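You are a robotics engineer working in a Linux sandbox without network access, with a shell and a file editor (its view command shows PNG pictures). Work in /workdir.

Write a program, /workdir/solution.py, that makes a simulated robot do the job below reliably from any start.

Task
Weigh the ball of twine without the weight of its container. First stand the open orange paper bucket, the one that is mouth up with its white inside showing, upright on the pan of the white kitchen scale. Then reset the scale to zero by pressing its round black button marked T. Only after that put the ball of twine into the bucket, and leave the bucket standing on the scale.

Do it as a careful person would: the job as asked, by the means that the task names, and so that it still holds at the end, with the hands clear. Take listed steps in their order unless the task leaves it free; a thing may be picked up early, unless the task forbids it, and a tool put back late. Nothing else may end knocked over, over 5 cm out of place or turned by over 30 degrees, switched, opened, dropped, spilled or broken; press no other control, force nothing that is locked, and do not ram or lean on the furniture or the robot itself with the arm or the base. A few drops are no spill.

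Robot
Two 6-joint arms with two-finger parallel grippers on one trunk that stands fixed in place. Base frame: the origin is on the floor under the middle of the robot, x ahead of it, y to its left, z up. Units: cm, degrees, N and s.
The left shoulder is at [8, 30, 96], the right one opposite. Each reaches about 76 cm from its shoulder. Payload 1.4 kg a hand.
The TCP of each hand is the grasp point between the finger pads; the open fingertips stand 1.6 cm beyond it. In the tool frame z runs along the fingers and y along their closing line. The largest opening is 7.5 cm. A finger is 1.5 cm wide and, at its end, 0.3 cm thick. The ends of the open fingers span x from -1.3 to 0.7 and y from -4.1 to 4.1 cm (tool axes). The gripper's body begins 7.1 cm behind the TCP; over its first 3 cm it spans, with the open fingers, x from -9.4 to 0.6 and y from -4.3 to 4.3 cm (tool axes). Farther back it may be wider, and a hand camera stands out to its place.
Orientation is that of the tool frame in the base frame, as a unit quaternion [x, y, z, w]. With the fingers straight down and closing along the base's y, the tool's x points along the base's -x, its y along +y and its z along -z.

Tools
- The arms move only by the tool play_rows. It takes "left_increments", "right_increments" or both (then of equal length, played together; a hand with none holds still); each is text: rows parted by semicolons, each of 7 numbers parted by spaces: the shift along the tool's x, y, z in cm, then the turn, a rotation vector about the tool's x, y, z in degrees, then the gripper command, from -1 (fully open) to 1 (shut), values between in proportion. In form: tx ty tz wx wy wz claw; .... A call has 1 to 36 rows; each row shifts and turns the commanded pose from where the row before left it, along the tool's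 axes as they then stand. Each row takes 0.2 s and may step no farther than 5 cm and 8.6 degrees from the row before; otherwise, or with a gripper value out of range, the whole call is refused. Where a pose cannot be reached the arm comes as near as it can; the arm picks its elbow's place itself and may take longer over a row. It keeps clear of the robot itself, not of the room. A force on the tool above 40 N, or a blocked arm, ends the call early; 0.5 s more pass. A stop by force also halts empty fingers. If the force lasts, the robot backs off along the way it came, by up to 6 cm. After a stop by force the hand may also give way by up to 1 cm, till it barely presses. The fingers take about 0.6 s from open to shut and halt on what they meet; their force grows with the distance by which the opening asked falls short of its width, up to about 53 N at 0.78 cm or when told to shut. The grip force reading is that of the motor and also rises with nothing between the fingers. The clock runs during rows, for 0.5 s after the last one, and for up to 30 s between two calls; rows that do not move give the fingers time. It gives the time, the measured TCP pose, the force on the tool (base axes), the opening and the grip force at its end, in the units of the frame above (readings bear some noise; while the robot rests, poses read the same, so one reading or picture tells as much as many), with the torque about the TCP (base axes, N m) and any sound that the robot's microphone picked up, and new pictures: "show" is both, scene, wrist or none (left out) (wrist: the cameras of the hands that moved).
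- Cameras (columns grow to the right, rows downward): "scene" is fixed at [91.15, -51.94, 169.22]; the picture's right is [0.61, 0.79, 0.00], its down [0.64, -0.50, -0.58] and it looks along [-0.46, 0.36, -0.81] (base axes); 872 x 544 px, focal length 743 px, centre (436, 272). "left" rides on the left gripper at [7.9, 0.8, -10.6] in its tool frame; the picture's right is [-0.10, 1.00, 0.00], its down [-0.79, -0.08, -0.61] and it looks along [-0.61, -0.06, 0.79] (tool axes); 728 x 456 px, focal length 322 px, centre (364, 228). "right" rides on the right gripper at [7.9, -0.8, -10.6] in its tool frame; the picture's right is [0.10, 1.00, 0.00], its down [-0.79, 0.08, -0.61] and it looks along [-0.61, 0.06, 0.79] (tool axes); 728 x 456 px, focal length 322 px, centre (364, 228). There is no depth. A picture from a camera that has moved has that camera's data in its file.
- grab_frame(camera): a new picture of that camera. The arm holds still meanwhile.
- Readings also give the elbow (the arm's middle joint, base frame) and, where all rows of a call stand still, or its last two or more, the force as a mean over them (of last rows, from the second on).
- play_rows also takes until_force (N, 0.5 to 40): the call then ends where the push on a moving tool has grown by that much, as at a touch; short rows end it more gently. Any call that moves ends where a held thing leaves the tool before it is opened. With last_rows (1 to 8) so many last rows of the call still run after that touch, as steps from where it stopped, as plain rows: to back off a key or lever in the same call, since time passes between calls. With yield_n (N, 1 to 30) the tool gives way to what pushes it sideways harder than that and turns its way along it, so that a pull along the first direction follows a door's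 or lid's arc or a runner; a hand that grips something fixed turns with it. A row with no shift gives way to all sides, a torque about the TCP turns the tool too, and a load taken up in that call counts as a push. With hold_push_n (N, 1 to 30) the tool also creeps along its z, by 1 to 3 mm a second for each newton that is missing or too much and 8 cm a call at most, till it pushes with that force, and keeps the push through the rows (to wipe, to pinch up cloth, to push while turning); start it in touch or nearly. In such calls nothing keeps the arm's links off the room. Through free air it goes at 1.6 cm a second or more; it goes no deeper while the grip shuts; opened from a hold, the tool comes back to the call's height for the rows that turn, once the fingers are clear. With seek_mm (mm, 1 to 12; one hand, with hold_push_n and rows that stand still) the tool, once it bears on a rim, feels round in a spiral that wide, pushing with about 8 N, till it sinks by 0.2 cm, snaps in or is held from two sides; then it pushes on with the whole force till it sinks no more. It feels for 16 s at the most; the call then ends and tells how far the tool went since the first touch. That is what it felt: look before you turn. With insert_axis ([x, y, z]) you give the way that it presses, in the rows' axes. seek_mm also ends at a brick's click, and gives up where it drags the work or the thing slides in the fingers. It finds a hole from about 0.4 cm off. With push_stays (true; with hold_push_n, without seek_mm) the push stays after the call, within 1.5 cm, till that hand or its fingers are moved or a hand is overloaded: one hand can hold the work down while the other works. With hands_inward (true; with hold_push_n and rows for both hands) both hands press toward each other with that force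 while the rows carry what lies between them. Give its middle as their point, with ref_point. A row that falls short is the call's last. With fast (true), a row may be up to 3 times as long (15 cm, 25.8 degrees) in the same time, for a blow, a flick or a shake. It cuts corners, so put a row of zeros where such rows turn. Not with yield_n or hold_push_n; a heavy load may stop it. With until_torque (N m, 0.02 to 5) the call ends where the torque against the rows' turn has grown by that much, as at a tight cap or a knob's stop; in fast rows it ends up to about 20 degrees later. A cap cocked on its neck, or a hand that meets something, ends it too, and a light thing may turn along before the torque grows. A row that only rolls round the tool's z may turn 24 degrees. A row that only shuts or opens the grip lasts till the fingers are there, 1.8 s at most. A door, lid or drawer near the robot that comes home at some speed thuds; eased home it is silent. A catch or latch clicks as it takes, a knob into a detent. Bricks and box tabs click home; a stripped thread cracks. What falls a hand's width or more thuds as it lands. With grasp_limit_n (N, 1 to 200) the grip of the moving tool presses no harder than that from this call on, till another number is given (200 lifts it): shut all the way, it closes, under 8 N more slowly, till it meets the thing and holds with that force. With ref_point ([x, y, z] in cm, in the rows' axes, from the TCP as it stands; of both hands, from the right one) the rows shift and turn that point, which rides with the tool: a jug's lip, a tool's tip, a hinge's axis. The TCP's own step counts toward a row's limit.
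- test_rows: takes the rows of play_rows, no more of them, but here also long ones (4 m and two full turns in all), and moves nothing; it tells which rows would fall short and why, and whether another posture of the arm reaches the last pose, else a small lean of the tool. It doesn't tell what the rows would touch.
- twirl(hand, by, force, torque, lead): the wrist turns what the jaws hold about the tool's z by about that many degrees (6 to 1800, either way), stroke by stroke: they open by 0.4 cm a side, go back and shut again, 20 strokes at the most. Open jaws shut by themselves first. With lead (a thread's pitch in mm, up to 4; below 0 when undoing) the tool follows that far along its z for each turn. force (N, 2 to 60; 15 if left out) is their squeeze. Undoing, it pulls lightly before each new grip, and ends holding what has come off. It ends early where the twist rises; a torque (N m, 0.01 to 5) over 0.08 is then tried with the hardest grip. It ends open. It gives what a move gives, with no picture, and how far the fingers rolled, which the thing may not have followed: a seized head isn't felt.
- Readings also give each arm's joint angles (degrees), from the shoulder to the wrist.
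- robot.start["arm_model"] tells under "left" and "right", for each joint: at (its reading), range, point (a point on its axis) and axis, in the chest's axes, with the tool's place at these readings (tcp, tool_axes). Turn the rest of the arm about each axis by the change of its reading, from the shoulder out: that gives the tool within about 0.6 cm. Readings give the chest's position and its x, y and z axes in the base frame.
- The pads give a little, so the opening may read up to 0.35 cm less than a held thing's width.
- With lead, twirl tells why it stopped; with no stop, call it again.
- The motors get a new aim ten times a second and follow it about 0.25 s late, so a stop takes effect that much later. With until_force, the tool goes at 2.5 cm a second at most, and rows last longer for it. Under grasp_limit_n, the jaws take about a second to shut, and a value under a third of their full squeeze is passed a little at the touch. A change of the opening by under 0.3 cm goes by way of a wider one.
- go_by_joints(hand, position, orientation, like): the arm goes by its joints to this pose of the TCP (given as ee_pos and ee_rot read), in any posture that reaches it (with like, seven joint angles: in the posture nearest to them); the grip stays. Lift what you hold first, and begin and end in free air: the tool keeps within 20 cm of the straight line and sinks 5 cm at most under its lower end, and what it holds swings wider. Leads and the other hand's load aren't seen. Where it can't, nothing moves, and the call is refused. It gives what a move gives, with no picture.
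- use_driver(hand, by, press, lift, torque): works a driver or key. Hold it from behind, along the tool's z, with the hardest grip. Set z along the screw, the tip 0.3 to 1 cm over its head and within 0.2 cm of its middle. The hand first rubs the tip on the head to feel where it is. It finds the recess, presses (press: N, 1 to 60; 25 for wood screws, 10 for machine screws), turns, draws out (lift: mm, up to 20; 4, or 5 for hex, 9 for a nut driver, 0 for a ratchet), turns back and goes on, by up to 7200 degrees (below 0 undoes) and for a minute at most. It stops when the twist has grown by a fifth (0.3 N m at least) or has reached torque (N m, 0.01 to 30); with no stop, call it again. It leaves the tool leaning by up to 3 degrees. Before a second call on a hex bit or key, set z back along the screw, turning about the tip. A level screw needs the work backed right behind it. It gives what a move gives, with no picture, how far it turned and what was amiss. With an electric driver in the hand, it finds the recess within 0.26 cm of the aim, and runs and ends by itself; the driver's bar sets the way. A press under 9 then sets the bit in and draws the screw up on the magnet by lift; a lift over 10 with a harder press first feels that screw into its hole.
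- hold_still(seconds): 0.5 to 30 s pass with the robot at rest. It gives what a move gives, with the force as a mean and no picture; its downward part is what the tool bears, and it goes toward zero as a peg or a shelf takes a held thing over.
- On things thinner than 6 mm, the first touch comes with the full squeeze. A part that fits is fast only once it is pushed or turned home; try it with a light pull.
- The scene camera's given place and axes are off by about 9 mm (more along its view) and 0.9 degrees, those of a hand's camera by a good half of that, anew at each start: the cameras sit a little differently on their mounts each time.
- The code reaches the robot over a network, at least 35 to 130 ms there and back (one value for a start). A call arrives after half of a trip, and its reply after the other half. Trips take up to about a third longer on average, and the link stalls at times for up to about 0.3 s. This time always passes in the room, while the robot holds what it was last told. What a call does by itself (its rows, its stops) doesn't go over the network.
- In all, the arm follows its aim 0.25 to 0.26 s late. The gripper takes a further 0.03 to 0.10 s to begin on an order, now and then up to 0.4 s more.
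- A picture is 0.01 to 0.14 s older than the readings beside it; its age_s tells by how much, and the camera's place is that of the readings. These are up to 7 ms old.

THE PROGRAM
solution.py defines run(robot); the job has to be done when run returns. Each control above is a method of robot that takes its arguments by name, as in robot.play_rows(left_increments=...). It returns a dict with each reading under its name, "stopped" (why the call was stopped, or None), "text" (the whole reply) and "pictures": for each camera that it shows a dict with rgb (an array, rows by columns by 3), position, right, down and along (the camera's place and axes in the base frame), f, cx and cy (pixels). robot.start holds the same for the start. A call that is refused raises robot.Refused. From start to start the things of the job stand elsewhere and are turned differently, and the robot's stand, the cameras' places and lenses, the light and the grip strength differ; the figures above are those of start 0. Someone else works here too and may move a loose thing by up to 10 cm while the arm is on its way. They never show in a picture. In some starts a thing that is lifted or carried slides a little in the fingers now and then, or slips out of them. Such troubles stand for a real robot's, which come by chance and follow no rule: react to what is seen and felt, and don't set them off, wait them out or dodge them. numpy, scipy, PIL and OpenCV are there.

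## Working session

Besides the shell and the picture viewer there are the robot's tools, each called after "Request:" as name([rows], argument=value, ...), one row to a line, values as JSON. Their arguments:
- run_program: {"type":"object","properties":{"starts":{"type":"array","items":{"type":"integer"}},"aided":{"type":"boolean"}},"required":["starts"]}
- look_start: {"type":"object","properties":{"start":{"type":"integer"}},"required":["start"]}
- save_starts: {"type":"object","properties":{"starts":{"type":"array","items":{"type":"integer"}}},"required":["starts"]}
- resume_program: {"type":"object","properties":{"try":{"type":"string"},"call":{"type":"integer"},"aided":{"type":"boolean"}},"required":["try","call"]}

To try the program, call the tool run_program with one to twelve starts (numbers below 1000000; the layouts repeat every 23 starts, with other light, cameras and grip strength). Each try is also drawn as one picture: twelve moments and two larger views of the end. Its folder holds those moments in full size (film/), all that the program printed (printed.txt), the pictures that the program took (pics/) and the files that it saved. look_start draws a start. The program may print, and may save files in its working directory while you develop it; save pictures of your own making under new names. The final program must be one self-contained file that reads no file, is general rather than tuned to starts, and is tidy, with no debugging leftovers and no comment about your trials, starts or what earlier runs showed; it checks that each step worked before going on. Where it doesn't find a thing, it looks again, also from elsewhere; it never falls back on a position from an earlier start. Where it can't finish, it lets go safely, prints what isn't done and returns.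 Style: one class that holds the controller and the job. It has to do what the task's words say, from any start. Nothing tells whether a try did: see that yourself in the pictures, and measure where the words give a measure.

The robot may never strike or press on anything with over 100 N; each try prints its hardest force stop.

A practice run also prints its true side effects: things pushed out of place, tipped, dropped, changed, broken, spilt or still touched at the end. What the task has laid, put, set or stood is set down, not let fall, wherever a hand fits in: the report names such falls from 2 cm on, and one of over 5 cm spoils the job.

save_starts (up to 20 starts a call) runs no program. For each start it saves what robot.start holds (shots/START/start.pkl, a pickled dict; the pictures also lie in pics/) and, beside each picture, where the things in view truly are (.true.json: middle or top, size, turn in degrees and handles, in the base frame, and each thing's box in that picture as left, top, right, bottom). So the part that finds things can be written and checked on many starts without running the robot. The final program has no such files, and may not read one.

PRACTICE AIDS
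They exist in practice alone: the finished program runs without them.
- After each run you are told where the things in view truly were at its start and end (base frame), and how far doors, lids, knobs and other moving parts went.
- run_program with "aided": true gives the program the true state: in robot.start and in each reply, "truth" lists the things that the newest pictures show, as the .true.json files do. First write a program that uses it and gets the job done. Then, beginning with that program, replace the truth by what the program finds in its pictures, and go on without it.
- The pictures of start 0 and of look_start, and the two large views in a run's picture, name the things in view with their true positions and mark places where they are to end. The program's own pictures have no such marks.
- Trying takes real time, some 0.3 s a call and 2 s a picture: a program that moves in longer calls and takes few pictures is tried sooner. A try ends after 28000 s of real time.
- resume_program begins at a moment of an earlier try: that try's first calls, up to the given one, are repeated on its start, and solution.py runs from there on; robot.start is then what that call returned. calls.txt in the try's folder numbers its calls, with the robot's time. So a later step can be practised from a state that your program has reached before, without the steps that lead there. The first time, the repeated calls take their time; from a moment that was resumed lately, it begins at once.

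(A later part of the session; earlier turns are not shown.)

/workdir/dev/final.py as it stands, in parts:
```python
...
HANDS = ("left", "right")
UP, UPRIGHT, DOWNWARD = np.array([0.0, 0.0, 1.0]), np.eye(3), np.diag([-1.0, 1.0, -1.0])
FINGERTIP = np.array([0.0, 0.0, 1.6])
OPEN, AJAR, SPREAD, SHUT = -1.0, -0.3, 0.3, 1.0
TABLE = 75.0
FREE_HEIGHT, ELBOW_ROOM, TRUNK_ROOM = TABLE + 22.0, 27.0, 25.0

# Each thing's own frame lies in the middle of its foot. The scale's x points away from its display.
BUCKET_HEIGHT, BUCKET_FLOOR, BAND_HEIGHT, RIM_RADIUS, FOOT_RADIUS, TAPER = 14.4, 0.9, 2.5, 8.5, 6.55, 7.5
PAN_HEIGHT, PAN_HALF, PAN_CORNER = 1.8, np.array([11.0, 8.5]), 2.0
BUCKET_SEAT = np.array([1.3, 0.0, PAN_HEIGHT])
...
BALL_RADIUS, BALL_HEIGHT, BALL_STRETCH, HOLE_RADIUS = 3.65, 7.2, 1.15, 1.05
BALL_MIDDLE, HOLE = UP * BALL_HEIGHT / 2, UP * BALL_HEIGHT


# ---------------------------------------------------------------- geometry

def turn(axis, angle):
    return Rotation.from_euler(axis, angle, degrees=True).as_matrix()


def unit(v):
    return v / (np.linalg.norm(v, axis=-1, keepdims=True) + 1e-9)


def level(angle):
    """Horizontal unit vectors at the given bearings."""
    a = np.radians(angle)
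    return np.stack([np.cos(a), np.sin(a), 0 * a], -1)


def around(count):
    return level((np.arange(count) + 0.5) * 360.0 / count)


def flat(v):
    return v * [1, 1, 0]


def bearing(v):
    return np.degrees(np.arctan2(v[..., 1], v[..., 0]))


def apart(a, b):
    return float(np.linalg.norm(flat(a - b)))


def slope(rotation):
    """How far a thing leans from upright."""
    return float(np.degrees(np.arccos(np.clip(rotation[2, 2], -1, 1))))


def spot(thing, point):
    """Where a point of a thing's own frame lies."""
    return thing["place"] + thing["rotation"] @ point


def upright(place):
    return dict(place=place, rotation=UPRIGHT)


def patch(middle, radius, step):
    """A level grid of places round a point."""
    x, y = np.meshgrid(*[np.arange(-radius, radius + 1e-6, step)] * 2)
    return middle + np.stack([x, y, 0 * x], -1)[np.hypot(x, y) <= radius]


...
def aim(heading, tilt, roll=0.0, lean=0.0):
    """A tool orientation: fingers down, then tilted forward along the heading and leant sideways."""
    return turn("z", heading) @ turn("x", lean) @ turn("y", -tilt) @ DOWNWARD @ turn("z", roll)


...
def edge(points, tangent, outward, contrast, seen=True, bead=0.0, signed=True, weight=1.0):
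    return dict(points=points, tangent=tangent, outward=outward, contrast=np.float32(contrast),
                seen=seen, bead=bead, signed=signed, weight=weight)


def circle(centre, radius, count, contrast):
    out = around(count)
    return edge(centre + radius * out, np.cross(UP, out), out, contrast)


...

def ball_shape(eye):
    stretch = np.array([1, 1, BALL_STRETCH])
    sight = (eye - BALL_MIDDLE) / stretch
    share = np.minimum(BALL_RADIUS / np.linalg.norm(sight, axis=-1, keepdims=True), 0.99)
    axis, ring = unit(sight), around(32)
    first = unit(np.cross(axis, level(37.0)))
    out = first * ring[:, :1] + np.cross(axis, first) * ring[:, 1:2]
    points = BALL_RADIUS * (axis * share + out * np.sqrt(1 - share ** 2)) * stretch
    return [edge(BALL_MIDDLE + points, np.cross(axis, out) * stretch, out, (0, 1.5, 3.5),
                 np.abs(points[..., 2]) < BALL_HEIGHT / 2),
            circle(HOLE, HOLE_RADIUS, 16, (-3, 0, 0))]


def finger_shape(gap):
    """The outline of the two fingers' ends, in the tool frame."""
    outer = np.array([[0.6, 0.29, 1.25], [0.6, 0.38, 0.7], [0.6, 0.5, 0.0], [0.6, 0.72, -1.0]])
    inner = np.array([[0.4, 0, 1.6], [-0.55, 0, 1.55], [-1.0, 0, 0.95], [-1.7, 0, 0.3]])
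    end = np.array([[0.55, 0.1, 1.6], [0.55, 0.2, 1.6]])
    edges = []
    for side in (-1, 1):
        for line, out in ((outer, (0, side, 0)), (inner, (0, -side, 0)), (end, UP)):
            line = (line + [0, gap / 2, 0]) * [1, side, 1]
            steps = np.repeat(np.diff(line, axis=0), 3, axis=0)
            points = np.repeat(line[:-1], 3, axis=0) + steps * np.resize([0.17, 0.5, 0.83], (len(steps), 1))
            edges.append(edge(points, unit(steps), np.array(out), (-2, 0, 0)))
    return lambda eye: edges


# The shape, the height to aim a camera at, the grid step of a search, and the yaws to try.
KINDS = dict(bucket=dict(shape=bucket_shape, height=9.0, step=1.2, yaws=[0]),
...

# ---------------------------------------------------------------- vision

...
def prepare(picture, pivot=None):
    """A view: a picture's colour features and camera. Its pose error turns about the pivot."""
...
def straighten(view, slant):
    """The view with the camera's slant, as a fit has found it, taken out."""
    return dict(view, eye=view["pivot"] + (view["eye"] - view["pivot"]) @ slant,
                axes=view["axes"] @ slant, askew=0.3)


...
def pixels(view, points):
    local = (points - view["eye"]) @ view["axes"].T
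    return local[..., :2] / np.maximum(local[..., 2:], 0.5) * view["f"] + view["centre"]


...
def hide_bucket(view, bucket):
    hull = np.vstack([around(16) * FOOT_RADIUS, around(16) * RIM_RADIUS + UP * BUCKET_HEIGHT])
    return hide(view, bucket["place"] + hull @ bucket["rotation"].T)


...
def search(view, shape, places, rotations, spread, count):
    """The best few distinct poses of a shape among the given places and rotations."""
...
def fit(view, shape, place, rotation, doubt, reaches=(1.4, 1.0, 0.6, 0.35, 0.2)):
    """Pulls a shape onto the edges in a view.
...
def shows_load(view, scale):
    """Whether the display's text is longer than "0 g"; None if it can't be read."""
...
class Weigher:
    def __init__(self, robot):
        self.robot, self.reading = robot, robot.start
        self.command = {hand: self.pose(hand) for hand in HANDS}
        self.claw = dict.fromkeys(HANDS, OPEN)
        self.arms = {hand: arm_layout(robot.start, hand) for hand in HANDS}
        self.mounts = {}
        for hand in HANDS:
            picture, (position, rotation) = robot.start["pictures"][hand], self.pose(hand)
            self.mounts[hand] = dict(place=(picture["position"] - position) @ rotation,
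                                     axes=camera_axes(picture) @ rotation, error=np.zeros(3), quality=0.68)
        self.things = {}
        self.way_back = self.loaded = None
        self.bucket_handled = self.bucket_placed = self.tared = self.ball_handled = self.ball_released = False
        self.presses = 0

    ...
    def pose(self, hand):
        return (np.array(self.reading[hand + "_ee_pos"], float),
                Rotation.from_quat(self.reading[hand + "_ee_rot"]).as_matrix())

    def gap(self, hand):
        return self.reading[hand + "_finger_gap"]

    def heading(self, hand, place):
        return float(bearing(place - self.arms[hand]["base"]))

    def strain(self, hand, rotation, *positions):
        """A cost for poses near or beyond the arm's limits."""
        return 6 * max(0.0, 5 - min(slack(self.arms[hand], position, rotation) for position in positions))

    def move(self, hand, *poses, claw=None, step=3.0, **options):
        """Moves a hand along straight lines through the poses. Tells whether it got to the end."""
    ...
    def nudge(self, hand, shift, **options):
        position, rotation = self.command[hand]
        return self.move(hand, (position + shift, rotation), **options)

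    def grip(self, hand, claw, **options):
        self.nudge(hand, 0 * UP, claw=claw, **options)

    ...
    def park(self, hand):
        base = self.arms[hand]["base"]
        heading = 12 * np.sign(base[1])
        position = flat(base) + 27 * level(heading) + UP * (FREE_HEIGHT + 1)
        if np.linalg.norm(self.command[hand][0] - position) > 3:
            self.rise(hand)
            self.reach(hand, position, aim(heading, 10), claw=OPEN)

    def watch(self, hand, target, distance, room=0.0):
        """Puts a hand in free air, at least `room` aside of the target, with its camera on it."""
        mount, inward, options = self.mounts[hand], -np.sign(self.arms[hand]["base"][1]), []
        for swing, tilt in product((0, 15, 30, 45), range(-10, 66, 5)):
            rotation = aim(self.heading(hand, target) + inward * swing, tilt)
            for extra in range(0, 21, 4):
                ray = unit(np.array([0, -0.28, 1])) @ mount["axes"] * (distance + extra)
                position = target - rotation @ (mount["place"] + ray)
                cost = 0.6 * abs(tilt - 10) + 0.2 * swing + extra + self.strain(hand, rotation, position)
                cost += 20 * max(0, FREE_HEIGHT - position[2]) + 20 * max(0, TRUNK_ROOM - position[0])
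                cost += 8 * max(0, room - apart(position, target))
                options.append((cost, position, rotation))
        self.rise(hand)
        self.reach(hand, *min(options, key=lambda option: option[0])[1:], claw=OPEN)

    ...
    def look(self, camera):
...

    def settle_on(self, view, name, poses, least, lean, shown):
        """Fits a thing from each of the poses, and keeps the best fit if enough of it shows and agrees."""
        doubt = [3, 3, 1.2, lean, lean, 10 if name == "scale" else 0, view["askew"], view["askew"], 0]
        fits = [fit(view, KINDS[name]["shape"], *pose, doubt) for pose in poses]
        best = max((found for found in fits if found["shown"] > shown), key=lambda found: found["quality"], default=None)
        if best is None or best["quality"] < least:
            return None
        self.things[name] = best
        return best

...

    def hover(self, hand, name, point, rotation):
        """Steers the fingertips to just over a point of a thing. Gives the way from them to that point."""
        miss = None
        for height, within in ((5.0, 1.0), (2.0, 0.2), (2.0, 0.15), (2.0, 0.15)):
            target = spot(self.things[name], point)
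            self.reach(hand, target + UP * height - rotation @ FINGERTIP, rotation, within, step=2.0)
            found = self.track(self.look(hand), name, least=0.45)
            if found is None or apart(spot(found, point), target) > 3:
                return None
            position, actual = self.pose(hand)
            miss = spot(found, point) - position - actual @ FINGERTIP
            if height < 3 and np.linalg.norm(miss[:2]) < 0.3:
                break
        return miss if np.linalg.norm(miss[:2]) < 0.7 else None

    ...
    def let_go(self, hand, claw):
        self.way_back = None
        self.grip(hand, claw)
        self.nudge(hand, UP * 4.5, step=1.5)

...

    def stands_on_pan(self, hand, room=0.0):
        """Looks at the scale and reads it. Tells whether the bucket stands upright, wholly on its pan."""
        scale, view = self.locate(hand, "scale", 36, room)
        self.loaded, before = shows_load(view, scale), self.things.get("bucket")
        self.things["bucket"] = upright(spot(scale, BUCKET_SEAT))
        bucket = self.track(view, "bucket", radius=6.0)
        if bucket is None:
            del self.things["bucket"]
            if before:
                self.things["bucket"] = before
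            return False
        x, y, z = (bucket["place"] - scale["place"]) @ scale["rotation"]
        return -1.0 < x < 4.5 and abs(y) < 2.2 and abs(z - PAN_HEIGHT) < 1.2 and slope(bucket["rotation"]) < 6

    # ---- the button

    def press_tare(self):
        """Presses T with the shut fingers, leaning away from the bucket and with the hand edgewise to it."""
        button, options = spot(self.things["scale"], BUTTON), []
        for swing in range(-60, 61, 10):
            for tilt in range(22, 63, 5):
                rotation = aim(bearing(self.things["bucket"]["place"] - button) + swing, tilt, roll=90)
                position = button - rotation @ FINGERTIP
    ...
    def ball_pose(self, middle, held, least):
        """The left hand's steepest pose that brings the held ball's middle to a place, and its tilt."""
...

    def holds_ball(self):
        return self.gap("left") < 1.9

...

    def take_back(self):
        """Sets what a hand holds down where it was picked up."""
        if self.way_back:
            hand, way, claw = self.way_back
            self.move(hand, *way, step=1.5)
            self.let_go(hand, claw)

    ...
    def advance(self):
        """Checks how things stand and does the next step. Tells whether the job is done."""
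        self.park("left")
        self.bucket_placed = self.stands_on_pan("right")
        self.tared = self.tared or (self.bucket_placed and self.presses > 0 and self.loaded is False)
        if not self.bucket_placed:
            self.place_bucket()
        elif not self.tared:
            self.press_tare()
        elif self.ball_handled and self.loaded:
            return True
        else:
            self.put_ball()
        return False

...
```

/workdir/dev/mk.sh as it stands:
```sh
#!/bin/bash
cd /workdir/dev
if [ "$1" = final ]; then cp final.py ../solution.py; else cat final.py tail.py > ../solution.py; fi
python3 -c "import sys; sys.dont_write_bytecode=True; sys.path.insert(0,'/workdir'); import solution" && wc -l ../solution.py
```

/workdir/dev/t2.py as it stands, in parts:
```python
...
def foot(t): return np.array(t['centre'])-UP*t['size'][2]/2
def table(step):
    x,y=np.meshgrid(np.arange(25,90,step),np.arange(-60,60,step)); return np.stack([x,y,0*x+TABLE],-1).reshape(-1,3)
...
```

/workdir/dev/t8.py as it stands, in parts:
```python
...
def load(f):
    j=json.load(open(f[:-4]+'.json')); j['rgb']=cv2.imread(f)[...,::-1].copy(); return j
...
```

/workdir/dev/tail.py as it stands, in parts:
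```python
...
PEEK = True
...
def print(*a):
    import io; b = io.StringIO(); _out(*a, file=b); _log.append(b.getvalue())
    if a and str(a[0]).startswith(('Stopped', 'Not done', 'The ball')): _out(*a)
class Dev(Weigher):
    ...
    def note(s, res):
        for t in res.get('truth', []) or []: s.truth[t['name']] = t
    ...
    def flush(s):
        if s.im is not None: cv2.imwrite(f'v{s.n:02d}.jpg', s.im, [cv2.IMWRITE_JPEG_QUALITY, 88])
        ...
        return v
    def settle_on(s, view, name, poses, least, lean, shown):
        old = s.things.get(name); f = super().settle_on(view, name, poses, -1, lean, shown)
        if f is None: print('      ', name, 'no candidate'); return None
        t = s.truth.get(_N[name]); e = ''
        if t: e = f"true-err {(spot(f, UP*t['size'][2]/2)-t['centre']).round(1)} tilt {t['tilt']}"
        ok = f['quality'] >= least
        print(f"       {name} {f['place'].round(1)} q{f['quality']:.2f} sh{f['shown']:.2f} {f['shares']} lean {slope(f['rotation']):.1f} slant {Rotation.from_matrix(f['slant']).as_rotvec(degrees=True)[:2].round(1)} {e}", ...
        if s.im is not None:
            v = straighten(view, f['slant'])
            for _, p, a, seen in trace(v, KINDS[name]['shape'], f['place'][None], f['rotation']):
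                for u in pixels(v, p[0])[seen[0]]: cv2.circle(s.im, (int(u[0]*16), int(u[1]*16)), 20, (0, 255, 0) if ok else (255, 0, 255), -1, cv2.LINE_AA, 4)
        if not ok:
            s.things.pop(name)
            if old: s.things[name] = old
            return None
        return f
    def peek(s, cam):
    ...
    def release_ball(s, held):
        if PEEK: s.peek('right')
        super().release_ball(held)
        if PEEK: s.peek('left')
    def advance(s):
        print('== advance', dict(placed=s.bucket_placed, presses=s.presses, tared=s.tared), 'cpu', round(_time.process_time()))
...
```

View /workdir/dev/c.jpg

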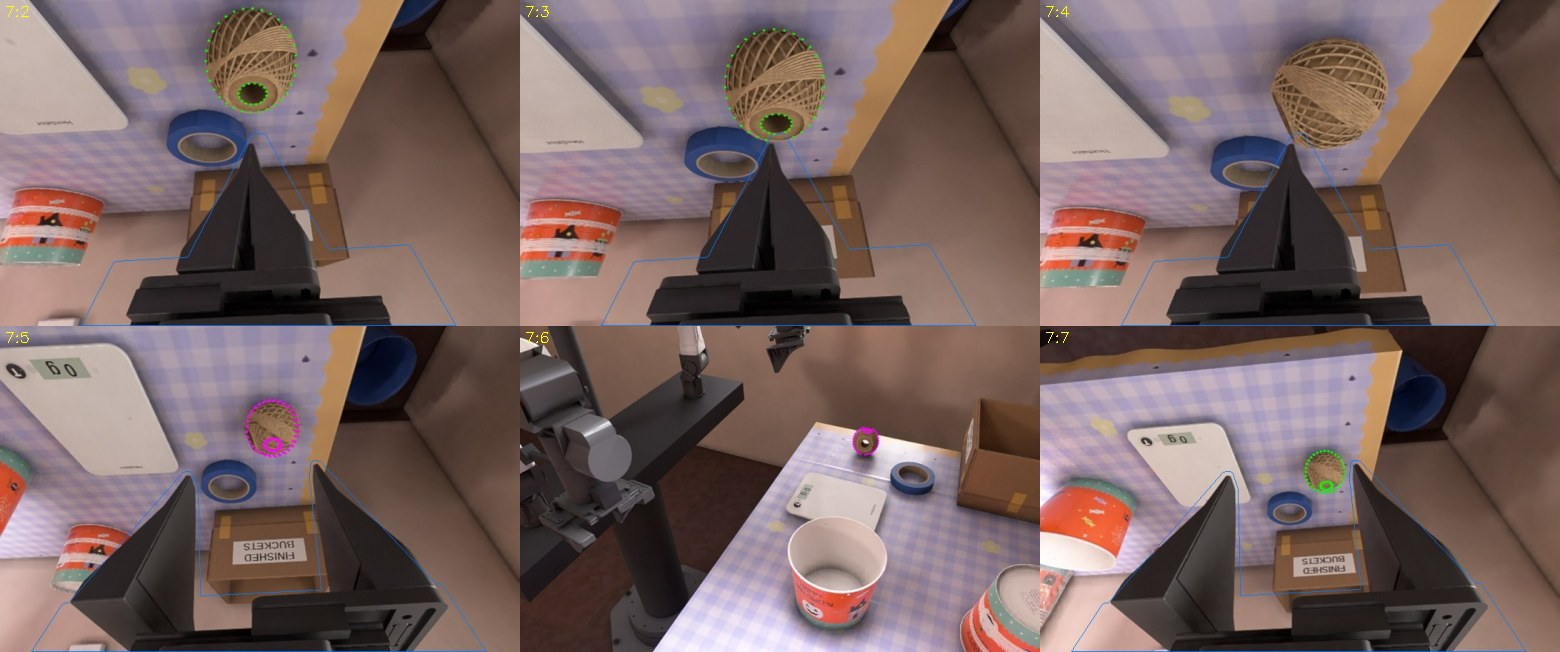

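```bash
cd /workdir/dev; cp final.py final_v2.py
python3 - <<'EOF'
s=open('final.py').read()
def rep(a,b):
    global s
    assert s.count(a)==1,(s.count(a),a); s=s.replace(a,b)
def span(a,b,new):
    global s
    i=s.index(a); j=s.index(b,i); s=s[:i]+new+s[j:]

rep("# Each thing's own frame lies in the middle of its foot. The scale's x points away from its display.",
    "# The ball's own frame lies in its middle, the others' in the middle of their foot.\n# The scale's x points away from its display.")
rep("BALL_MIDDLE, HOLE = UP * BALL_HEIGHT / 2, UP * BALL_HEIGHT\n","""HOLE = UP * BALL_HEIGHT / 2
HAND_POINTS = np.array([*product((0.6, -4.5, -9.4), (-5.5, 0, 5.5), (-6.5, -10)),
                        *product((6, 10), (-2.5, 2.5), (-9, -13))])
""")
span("def ball_shape(eye):","def finger_shape",'''def ball_shape(eye):
    stretch = np.array([1, 1, BALL_STRETCH])
    share = np.minimum(BALL_RADIUS / np.linalg.norm(eye / stretch, axis=-1, keepdims=True), 0.99)
    axis, ring = unit(eye / stretch), around(32)
    first = unit(np.cross(axis, level(37.0)))
    out = first * ring[:, :1] + np.cross(axis, first) * ring[:, 1:2]
    points = BALL_RADIUS * (axis * share + out * np.sqrt(1 - share ** 2)) * stretch
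    points[..., 2] = np.clip(points[..., 2], -HOLE[2], HOLE[2])
    hole = circle(HOLE * np.sign(eye[..., 2:]), HOLE_RADIUS, 16, (-3, 0, 0))
    return [edge(points, np.cross(axis, out) * stretch, out, (0, 1.5, 3.5)),
            dict(hole, seen=np.abs(axis[..., 2]) > share[..., 0] + 0.15)]


''')
span("# The shape, the height to aim a camera at","# ---------------------------------------------------------------- vision",'''# The shape, its frame's height over the table, the height and tilt at which a hand's camera aims
# at it, the grid step of a search, and the orientations to try at first and once it has been lost.
KINDS = dict(
    bucket=dict(shape=bucket_shape, rest=0.5, height=9.0, tilt=22, step=1.2, usual=[UPRIGHT], rare=[]),
    scale=dict(shape=scale_shape, rest=0.5, height=3.0, tilt=10, step=1.3,
               usual=[turn("z", yaw) for yaw in range(-64, 65, 8)],
               rare=[turn("z", yaw) for yaw in range(72, 289, 8)]),
    ball=dict(shape=ball_shape, rest=3.8, height=0.5, tilt=10, step=0.8, usual=[UPRIGHT],
              rare=[turn("yz", (tip, yaw)) for tip in (50, 78) for yaw in range(0, 360, 24)]))


''')
rep("def watch(self, hand, target, distance, room=0.0):","def watch(self, hand, target, distance, room=0.0, best_tilt=10):")
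rep("0.6 * abs(tilt - 10)","0.6 * abs(tilt - best_tilt)")
rep('''error=np.zeros(3), quality=0.68)''','''error=np.zeros(3), quality=0.65)''')
span("    def settle_on(self","    def hover(",'''    def settle_on(self, view, name, poses, least, shown):
        """Fits a thing from each of the poses, and keeps the best fit if enough of it shows and agrees."""
        fits = []
        for place, rotation in poses:
            tipped = slope(rotation) > 20
            lean = 12 if tipped else 5 if name == "bucket" and self.bucket_handled else 0.5
            yaw = 12 if tipped or name == "scale" else 0
            fits.append(fit(view, KINDS[name]["shape"], place, rotation,
                            [3, 3, 1.2, lean, lean, yaw, view["askew"], view["askew"], 0]))
        fits = [found for found in fits if found["shown"] > shown and found["quality"] > least]
        if fits:
            self.things[name] = max(fits, key=lambda found: found["quality"])
            return self.things[name]
        return None

    def unblocked(self, view, name):
        return hide_bucket(view, self.things["bucket"]) if name == "scale" and "bucket" in self.things else view

    def track(self, view, name, radius=4.0, least=0.55):
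        """Measures a thing near where it was last seen."""
        if name not in self.things:
            return None
        view, last = self.unblocked(view, name), self.things[name]
        rotations = [turn("z", yaw) @ last["rotation"] for yaw in ((-6, 0, 6) if name == "scale" else (0,))]
        poses = search(view, KINDS[name]["shape"], patch(last["place"], radius, 0.4), rotations, 0.5, 2)
        return self.settle_on(view, name, poses + [(last["place"], last["rotation"])], least, 0.3)

    def scan(self, view, name, lost=False):
        """Looks for a thing wherever the view shows the table."""
        view, kind = self.unblocked(view, name), KINDS[name]
        places = patch(np.array([55.0, 0.0, TABLE + kind["rest"]]), 62, kind["step"])
        places = places[np.abs(places[:, 0] - 55) < 33]
        places = places[np.abs(pixels(view, places + UP * kind["height"]) / view["centre"] - 1).max(1) < 1.05]
        poses = search(view, kind["shape"], places, kind["usual"], 0.75 * kind["step"], 5)
        if name == "ball" and self.ball_handled:
            for place, _ in poses[:3]:
                poses += [search(view, ball_shape, patch(place, 1.2, 0.3), kind["rare"][k::3], 0.3, 1) for k in range(3)]
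        elif lost and kind["rare"]:
            poses += search(view, kind["shape"], places, kind["rare"], 0.75 * kind["step"], 3)
        return self.settle_on(view, name, poses, 0.53, 0.5)

    def hunt(self, hand, name):
        """Looks for a lost thing with the scene camera, then with each hand from several places."""
        for side in HANDS:
            self.park(side)
        if self.scan(self.look("scene"), name, lost=True):
            return
        for side in (hand, HANDS[hand == "left"]):
            base = self.arms[side]["base"]
            for reach, inward in ((45, 0), (50, 35), (65, 10)):
                self.watch(side, flat(base) + UP * TABLE + reach * level(-inward * np.sign(base[1])), 42)
                found = self.scan(self.look(side), name, lost=True)
                if found:
                    break
            self.park(side)
            if found:
                return
        raise RuntimeError(f"the {name} is nowhere to be seen")

    def locate(self, hand, name, distance, room=0.0):
        """Brings a hand's camera to a thing and measures it. Gives the thing and the view."""
        for attempt, farther in enumerate((0, 0, 4, 8, 2, 6)):
            if name not in self.things:
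                self.hunt(hand, name)
            aimed, kind = self.things[name]["place"], KINDS[name]
            self.watch(hand, aimed + UP * kind["height"], distance + farther, room, kind["tilt"])
            view = self.look(hand)
            fresh = name == "ball" and self.ball_handled
            found = (not fresh and self.track(view, name, least=0.62)) or self.scan(view, name)
            if found is None:
                del self.things[name]
            elif self.mounts[hand]["quality"] < 0.76 and attempt < 3:
                self.park(hand)
                self.look(hand)
            elif apart(found["place"], aimed) < 5:
                return found, straighten(view, found["slant"])
        raise RuntimeError(f"the {name} can't be measured")

''')
rep('''poses += [search(view, ball_shape, patch(place, 1.2, 0.3), kind["rare"][k::3], 0.3, 1) for k in range(3)]''','''for share in range(3):
                    poses += search(view, ball_shape, patch(place, 1.2, 0.3), kind["rare"][share::3], 0.3, 1)''')

span("    def stands_on_pan(","    # ---- the button",'''    def stands_on_pan(self, scale, view):
        """Reads the scale in a view. Tells whether the bucket stands upright, wholly on its pan."""
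        self.loaded, before = shows_load(view, scale), self.things.get("bucket")
        self.things["bucket"] = upright(spot(scale, BUCKET_SEAT))
        bucket = self.track(view, "bucket", radius=6.0)
        if bucket is None:
            del self.things["bucket"]
            if before:
                self.things["bucket"] = before
            return False
        x, y, z = (bucket["place"] - scale["place"]) @ scale["rotation"]
        return -1.0 < x < 4.5 and abs(y) < 2.2 and abs(z - PAN_HEIGHT) < 1.2 and slope(bucket["rotation"]) < 6

    def inspect(self, hand, room=0.0):
        return self.stands_on_pan(*self.locate(hand, "scale", 36, room))

''')

span("    def holds_ball(self):","    def take_back(",'''    def pick_orientation(self, ball, least):
        """How the left hand reaches the ball and stays clear of the bucket; round a ball that lies
        on its side, the fingers close across its axis."""
        bucket, axis, options = self.things["bucket"]["place"], ball["rotation"][:, 2], []
        for swing, lean, tilt in product(range(-45, 46, 15), (-12, 0, 12), range(least, 60, 2)):
            rotation = aim(self.heading("left", ball["place"]) + swing, tilt, lean=lean)
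            if self.ball_lies:
                rolls = [bearing(axis @ rotation) + half for half in (-180, 0, 180)]
                choices = [(rotation @ turn("z", roll), ball["place"], abs(roll)) for roll in rolls if abs(roll) < 115]
            else:
                choices = [(rotation, ball["place"] + HOLE - rotation @ FINGERTIP, 0)]
            for rotation, position, roll in choices:
                points = position + HAND_POINTS @ rotation.T - bucket
                crowding = np.minimum(RIM_RADIUS + 1.5 - np.hypot(*points.T[:2]), BUCKET_HEIGHT + 1.5 - points[:, 2])
                cost = tilt + 0.3 * abs(swing) + abs(lean) + 0.1 * roll + 25 * max(0, crowding.max())
                options.append((cost + self.strain("left", rotation, position, position + UP * 5), rotation))
        return min(options, key=lambda option: option[0])[1]

    def holds_ball(self):
        return 3.0 < self.gap("left") < 7.2 if self.ball_lies else self.gap("left") < 1.9

    def spread_in_hole(self, rotation):
        """Grips a standing ball from inside, not so deep that the shut fingers would jam."""
        self.grip("left", SHUT, grasp_limit_n=200)
        miss = self.hover("left", "ball", HOLE, rotation)
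        if miss is None:
            return False
        for shift in (miss - UP * 1.05, -UP * 0.3, -UP * 0.3):
            self.grip("left", SHUT)
            self.nudge("left", shift, step=0.4)
            self.grip("left", SPREAD)
            if not 0.85 < self.gap("left") < 1.9:
                break
        return True

    def close_round_ball(self, rotation):
        """Grips a lying ball from outside."""
        fingers = rotation[:, 2]
        self.grip("left", OPEN)
        miss = self.hover("left", "ball", -BALL_RADIUS * fingers @ self.things["ball"]["rotation"], rotation)
        if miss is None:
            return False
        self.nudge("left", miss, step=0.7)
        self.nudge("left", fingers * (BALL_RADIUS + 1.9), step=0.7)
        self.grip("left", SHUT, grasp_limit_n=20)
        return True

    def take_ball(self, tilt):
        """Grips the ball and lifts it. Gives its middle in the tool frame, or None."""
        self.ball_lies = abs(self.things["ball"]["rotation"][2, 2]) < 0.9
        if self.ball_lies:
            rotation, grasp, loose = self.pick_orientation(self.things["ball"], 10), self.close_round_ball, OPEN
        else:
            self.things["ball"] = upright(self.things["ball"]["place"])
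            rotation, grasp, loose = self.pick_orientation(self.things["ball"], tilt), self.spread_in_hole, SHUT
        if not grasp(rotation):
            return None
        self.ball_handled, position = True, self.pose("left")[0]
        self.way_back = "left", [(position + UP * 4, rotation), (position, rotation)], loose
        if self.holds_ball():
            self.move("left", (position + UP * 4.3, rotation), step=1.0)
        if self.holds_ball():
            ball, (lifted, actual) = self.things["ball"], self.pose("left")
            if self.ball_lies:
                return np.zeros(3)
            self.things["ball"] = upright(ball["place"] + lifted - position)
            found = self.track(self.look("left"), "ball", radius=1.5, least=0.4) or self.things["ball"]
            if self.holds_ball():
                return (found["place"] - lifted) @ actual
        self.let_go("left", loose)
        return None

    def carry_ball(self, *way):
        """Carries the ball through the poses. Tells whether it got there and is still held."""
        self.way_back[1][:0] = way[::-1]
        return self.move("left", *way, step=2.0) and self.holds_ball()

    def release_ball(self, held):
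        """Lets go without bearing on the ball. Tells whether it came off the fingers."""
        if self.ball_lies:
            self.grip("left", OPEN)
            return True
        position, rotation = self.pose("left")[0], self.command["left"][1]
        for attempt in range(6):
            self.move("left", (position + UP * 0.3, rotation), step=0.7)
            self.grip("left", SHUT)
            self.nudge("left", UP * (0.7 + 0.25 * attempt) - unit(rotation @ held) * 1.3, step=0.5)
            self.grip("left", SPREAD)
            if not self.holds_ball():
                return True
        return False

    def lower_ball(self, bucket, held, tilt):
        """Takes the ball over the rim, sets it on the bucket's floor and draws the hand out."""
        rest = bucket + UP * BUCKET_FLOOR + HOLE
        slant = self.ball_pose(rest, held, tilt)[2]
        rest = rest + level(self.heading("left", rest)) * np.interp(slant, (22, 40), (0, 2.3))
        spare = np.interp(slant, (22, 48), (1.5, 3.8)) if self.ball_lies else np.interp(slant, (35, 48), (0, 0.8))
        over, deep, near, down = (self.ball_pose(rest + UP * height, held, tilt)[:2]
                                  for height in (17, spare + 6, spare + 2, spare))
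        if not self.carry_ball(over):
            return
        if self.move("left", deep, near, step=1.5) and self.holds_ball():
            lag = flat(self.pose("left")[0] - near[0])
            self.move("left", (down[0] - lag - UP * 0.6, down[1]), step=0.7)
        if self.holds_ball() and self.pose("left")[0][2] < down[0][2] + 2 and self.release_ball(held):
            self.ball_released, self.way_back = True, None
        self.move("left", *[pose for pose in (deep, over) if pose[0][2] > self.pose("left")[0][2] - 2], step=2.0)

    def put_ball(self):
        if not self.inspect("right", ELBOW_ROOM):
            return
        watched = self.things["bucket"]["place"]
        if not self.inspect("left"):
            return
        bucket = self.things["bucket"]["place"]
        self.locate("left", "ball", 27)
        tilt = min(30, self.ball_pose(bucket + UP * (BUCKET_FLOOR + BALL_HEIGHT), FINGERTIP, 22)[2])
        held = self.take_ball(tilt)
        if held is None:
            return
        position, rotation = self.command["left"]
        middle = position + rotation @ held
        beside = flat(bucket) + 16 * unit(flat(middle - bucket))
        heights = middle[2], bucket[2] + BUCKET_HEIGHT + BALL_RADIUS + 2.8
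        if self.carry_ball(*[self.ball_pose(beside + UP * height, held, tilt)[:2] for height in heights]):
            view = self.look("right")
            scale = self.track(view, "scale") or self.scan(view, "scale")
            if scale and self.stands_on_pan(scale, straighten(view, scale["slant"])):
                moved = flat(self.things["bucket"]["place"] - watched)
                self.lower_ball(bucket + moved * (np.linalg.norm(moved) > 1.2), held, tilt)
        if self.holds_ball():
            self.take_back()
        self.way_back = None

    def ball_is_in(self):
        """Whether the scale bears the ball, and not beside the bucket."""
        if not (self.ball_handled and self.loaded):
            return False
        ball = None if self.ball_released else self.scan(self.look("right"), "ball")
        return ball is None or not 8 < apart(ball["place"], self.things["bucket"]["place"]) < 16

''')
rep('''        self.bucket_placed = self.stands_on_pan("right")
''','''        self.bucket_placed = self.inspect("right")
        if self.loaded is None or (self.bucket_handled and not self.bucket_placed):
            self.bucket_placed = self.inspect("right", ELBOW_ROOM)
''')
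rep("elif self.ball_handled and self.loaded:","elif self.ball_is_in():")
rep("        self.bucket_handled = self.bucket_placed = self.tared = self.ball_handled = self.ball_released = False\n","        self.bucket_handled = self.bucket_placed = self.tared = False\n        self.ball_handled = self.ball_lies = self.ball_released = False\n")
open('final.py','w').write(s)

s=open('tail.py').read()
span("    def settle_on(s, view","        if f is None:",'''    def settle_on(s, view, name, poses, least, shown):
        old = s.things.get(name); f = super().settle_on(view, name, poses, -1, shown)
''')
rep("spot(f, UP*t['size'][2]/2)","spot(f, UP*t['size'][2]/2*(name != 'ball'))")
rep("ok = f['quality'] >= least","ok = f['quality'] > least")
rep("        super().release_ball(held)\n        if PEEK: s.peek('left')\n","        r = super().release_ball(held)\n        if PEEK: s.peek('left')\n        return r\n")
open('tail.py','w').write(s)
EOF
cat > x2.py <<'EOF'

# fault injection: lose the ball once on the way
class Drop(Dev):
    dropped = False
    def carry_ball(s, *way):
        if not s.dropped:
            s.dropped = True
            k = int(abs(s.robot.start['left_ee_pos'][0]) * 100 + abs(s.things['scale']['place'][0])) % 3
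            f = (0.3, 0.6, 1.0)[k]; print('DROP at', f)
            s.move('left', way[0], (way[0][0] + f * (way[1][0] - way[0][0]), aim(s.heading('left', way[0][0]), 55)), step=2.0)
            s.grip('left', SHUT); s.nudge('left', UP); s.grip('left', SPREAD)
        return super().carry_ball(*way)
def run(robot):
    d = Drop(robot); d.note(robot.start)
    try: d.run()
    finally: d.flush(); open('dev.txt', 'w').write(''.join(_log))
EOF
./mk.sh; cat final.py tail.py x2.py > ../solution.py; python3 -m pyflakes final.py 2>/dev/null; python3 - <<'EOF'
import sys,pickle,json,glob,time,numpy as np
sys.dont_write_bytecode=True
from final import *
class R: start=pickle.load(open('/workdir/shots/7/start.pkl','rb'))
w=Weigher(R); sc=prepare(R.start['pictures']['scene'])
for n in KINDS: f=w.scan(sc,n); print(n,f['place'],f['quality'])
w.ball_handled=True; t=time.time(); f=w.scan(sc,'ball'); print(f['place'],f['quality'],slope(f['rotation']),time.time()-t)
w.things['bucket']=upright(np.array([61,10,76.8]))
for p in ([60,33,78.6],[58,23,78.6],[48,10,78.6]):
  for lies,Rb in ((False,UPRIGHT),(True,turn('yz',(70,-90))),(True,turn('yz',(70,20)))):
    w.ball_lies=lies; t=time.time(); r=w.pick_orientation(dict(place=np.array(p,float),rotation=Rb),10 if lies else 24); print(p,lies,r[:,2].round(2),r[:,1].round(2),round(r[:,1]@Rb[:,2],2),round(time.time()-t,1))
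EOF
```

```text
1027 ../solution.py
bucket [ 68.39318143 -17.82259793  76.32213064] 0.7630237078577503
scale [60.93952319  9.93615834 75.41710775] 0.8934623631071452
ball [60.91011664 36.39791616 77.41417318] 0.806106605141619
[60.91011664 36.39791616 77.41417318] 0.806106605141619 0.04752115178031799 1.3454616069793701
[60, 33, 78.6] False [ 0.41  0.02 -0.91] [-0.06  1.    0.  ] 0.0 0.3
[60, 33, 78.6] True [ 0.21  0.01 -0.98] [0.98 0.08 0.21] -0.0 0.7
[60, 33, 78.6] True [ 0.37  0.02 -0.93] [-0.31  0.95 -0.1 ] 0.0 0.4
[58, 23, 78.6] False [ 0.32 -0.25 -0.91] [0.61 0.79 0.  ] 0.0 0.3
[58, 23, 78.6] True [ 0.44 -0.57 -0.69] [0.89 0.16 0.43] -0.0 0.6
[58, 23, 78.6] True [ 0.28 -0.24 -0.93] [-0.22  0.93 -0.3 ] -0.0 0.5
[48, 10, 78.6] False [ 0.37 -0.17 -0.91] [0.43 0.9  0.  ] 0.0 0.3
[48, 10, 78.6] True [ 0.31 -0.15 -0.94] [0.95 0.11 0.3 ] -0.0 0.7
[48, 10, 78.6] True [ 0.67 -0.32 -0.67] [-0.11  0.85 -0.52] 0.0 0.4
```

Request:
run_program(starts=[1,4,18,22,5], aided=true)

```text
start 1: the program ran to its end; ended at 120 s after 75 calls; force stops 0; side effects: none; picture: runs/014_start1/film.png
truly, at the start (base frame, cm): blank bucket middle [56.3, -23.5, 82.2], turned 4.0 degrees; kitchen scale middle [50.1, 5.0, 75.9], turned -90.0 degrees; kitchen scale tare button middle [41.5, -0.5, 76.9], slid to -0.0 (shut 0.0, open 0.2); ball of twine middle [44.9, 26.3, 78.6], turned -101.0 degrees; masking tape middle [65.6, 22.0, 76.2], turned -90.0 degrees; twine length middle [77.9, -36.8, 75.1]; twine length middle [78.0, -38.6, 75.4]; twine length middle [76.5, -44.3, 75.3]; twine length middle [77.1, -44.4, 75.6]; twine length middle [77.2, -43.8, 75.1]; twine length middle [79.7, -40.5, 75.4]; twine length middle [80.4, -38.5, 75.2]; twine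 length middle [78.9, -47.1, 75.2]
truly, at the end (base frame, cm): blank bucket middle [52.3, 5.1, 84.0], turned -9.0 degrees; kitchen scale middle [50.1, 5.0, 75.9], turned -90.0 degrees; ball of twine middle [52.0, 5.1, 81.3], turned -122.0 degrees; masking tape middle [65.6, 22.0, 76.2], turned -90.0 degrees
truly, parts that move: kitchen scale tare button slides from 0 (shut) to 2 (open) mm: -0 at the start, -0 to 2 on the way, -0 at the end
The ball is in the bucket on the zeroed scale.

start 4: the program ran to its end; ended at 168 s after 103 calls; force stops 0; side effects: none; picture: runs/014_start4/film.png
truly, at the start (base frame, cm): blank bucket middle [53.3, -34.7, 82.2], turned 114.0 degrees; kitchen scale middle [49.3, -6.9, 75.9], turned -80.0 degrees; kitchen scale tare button middle [41.7, -13.8, 76.9], slid to -0.0 (shut 0.0, open 0.2); ball of twine middle [41.6, 13.5, 78.6], turned 175.0 degrees; masking tape middle [64.9, 17.0, 76.2], turned -90.0 degrees; twine handle middle [49.7, -87.2, 83.9]; twine handle middle [48.9, -87.9, 82.4]; twine handle middle [50.8, -86.9, 85.5]; twine handle middle [50.5, -87.1, 81.4]; twine handle middle [51.8, -86.9, 84.6]; twine handle middle [49.8, -87.5, 77.5]; twine handle middle [52.6, -86.8, 83.1]; twine handle middle [51.6, -86.8, 79.3]; twine handle middle [50.6, -87.0, 76.2]; twine handle middle [53.4, -87.0, 80.8]; finished bucket middle [52.0, -92.1, 87.4], turned 70.0 degrees
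truly, at the end (base frame, cm): blank bucket middle [50.7, -6.4, 84.0], turned 132.0 degrees; kitchen scale middle [49.3, -6.9, 75.9], turned -80.0 degrees; kitchen scale tare button middle [41.8, -13.8, 76.9], slid to -0.0 (shut 0.0, open 0.2); ball of twine middle [51.6, -6.7, 81.3], turned 154.0 degrees; masking tape middle [64.9, 17.0, 76.2], turned -90.0 degrees
truly, parts that move: kitchen scale tare button slides from 0 (shut) to 2 (open) mm: -0 at the start, -0 to 2 on the way, -0 at the end
The ball is in the bucket on the zeroed scale.

start 18: the program ran to its end; ended at 169 s after 106 calls; force stops 0; side effects: none; picture: runs/014_start18/film.png
truly, at the start (base frame, cm): blank bucket middle [61.1, -19.9, 82.2], turned 95.0 degrees; kitchen scale middle [55.0, 3.9, 75.9], turned -90.0 degrees; kitchen scale tare button middle [46.4, -1.6, 76.9], slid to -0.0 (shut 0.0, open 0.2); ball of twine middle [42.0, 23.6, 78.6], turned 75.0 degrees; masking tape middle [70.5, 20.9, 76.2], turned -90.0 degrees
truly, at the end (base frame, cm): blank bucket middle [56.5, 4.2, 84.0], turned 86.0 degrees; kitchen scale middle [55.0, 3.9, 75.9], turned -90.0 degrees; kitchen scale tare button middle [46.4, -1.6, 76.9], slid to -0.0 (shut 0.0, open 0.2); ball of twine middle [57.2, 4.1, 81.3], turned 72.0 degrees
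truly, parts that move: kitchen scale tare button slides from 0 (shut) to 2 (open) mm: -0 at the start, -0 to 2 on the way, -0 at the end
The ball is in the bucket on the zeroed scale.

start 22: the program ran to its end; ended at 168 s after 104 calls; force stops 0; side effects: none; picture: runs/014_start22/film.png
truly, at the start (base frame, cm): blank bucket middle [47.2, -20.1, 82.2], turned -38.0 degrees; kitchen scale middle [51.8, 5.0, 75.9], turned -90.0 degrees; kitchen scale tare button middle [43.2, -0.5, 76.9], slid to -0.0 (shut 0.0, open 0.2); ball of twine middle [41.9, 25.4, 78.6], turned -44.0 degrees; masking tape middle [67.3, 22.0, 76.2], turned -90.0 degrees
truly, at the end (base frame, cm): blank bucket middle [53.7, 5.3, 84.0], turned -70.0 degrees; kitchen scale middle [51.8, 5.0, 75.9], turned -90.0 degrees; kitchen scale tare button middle [43.2, -0.5, 76.9], slid to -0.0 (shut 0.0, open 0.2); ball of twine middle [53.6, 5.7, 81.3], turned -85.0 degrees; masking tape middle [67.8, 22.0, 76.2], turned -89.0 degrees
truly, parts that move: kitchen scale tare button slides from 0 (shut) to 2 (open) mm: -0 at the start, -0 to 2 on the way, -0 at the end
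The ball is in the bucket on the zeroed scale.

start 5: the program ran to its end; ended at 163 s after 102 calls; force stops 0; side effects: none; picture: runs/014_start5/film.png
truly, at the start (base frame, cm): blank bucket middle [65.2, -28.8, 82.2], turned -133.0 degrees; kitchen scale middle [60.0, 0.9, 75.9], turned -90.0 degrees; kitchen scale tare button middle [51.4, -4.6, 76.9], slid to -0.0 (shut 0.0, open 0.2); ball of twine middle [48.5, 29.6, 78.6], turned 65.0 degrees; masking tape middle [75.5, 17.9, 76.2], turned -90.0 degrees; twine length middle [77.9, -46.8, 75.1]; twine length middle [78.0, -48.6, 75.4]
truly, at the end (base frame, cm): blank bucket middle [61.7, 0.6, 84.0], turned -145.0 degrees; kitchen scale middle [60.0, 0.9, 75.9], turned -90.0 degrees; kitchen scale tare button middle [51.4, -4.6, 76.9], slid to -0.0 (shut 0.0, open 0.2); ball of twine middle [62.0, -0.5, 81.3], turned 76.0 degrees
truly, parts that move: kitchen scale tare button slides from 0 (shut) to 2 (open) mm: -0 at the start, -0 to 2 on the way, -0 at the end
The ball is in the bucket on the zeroed scale.
```

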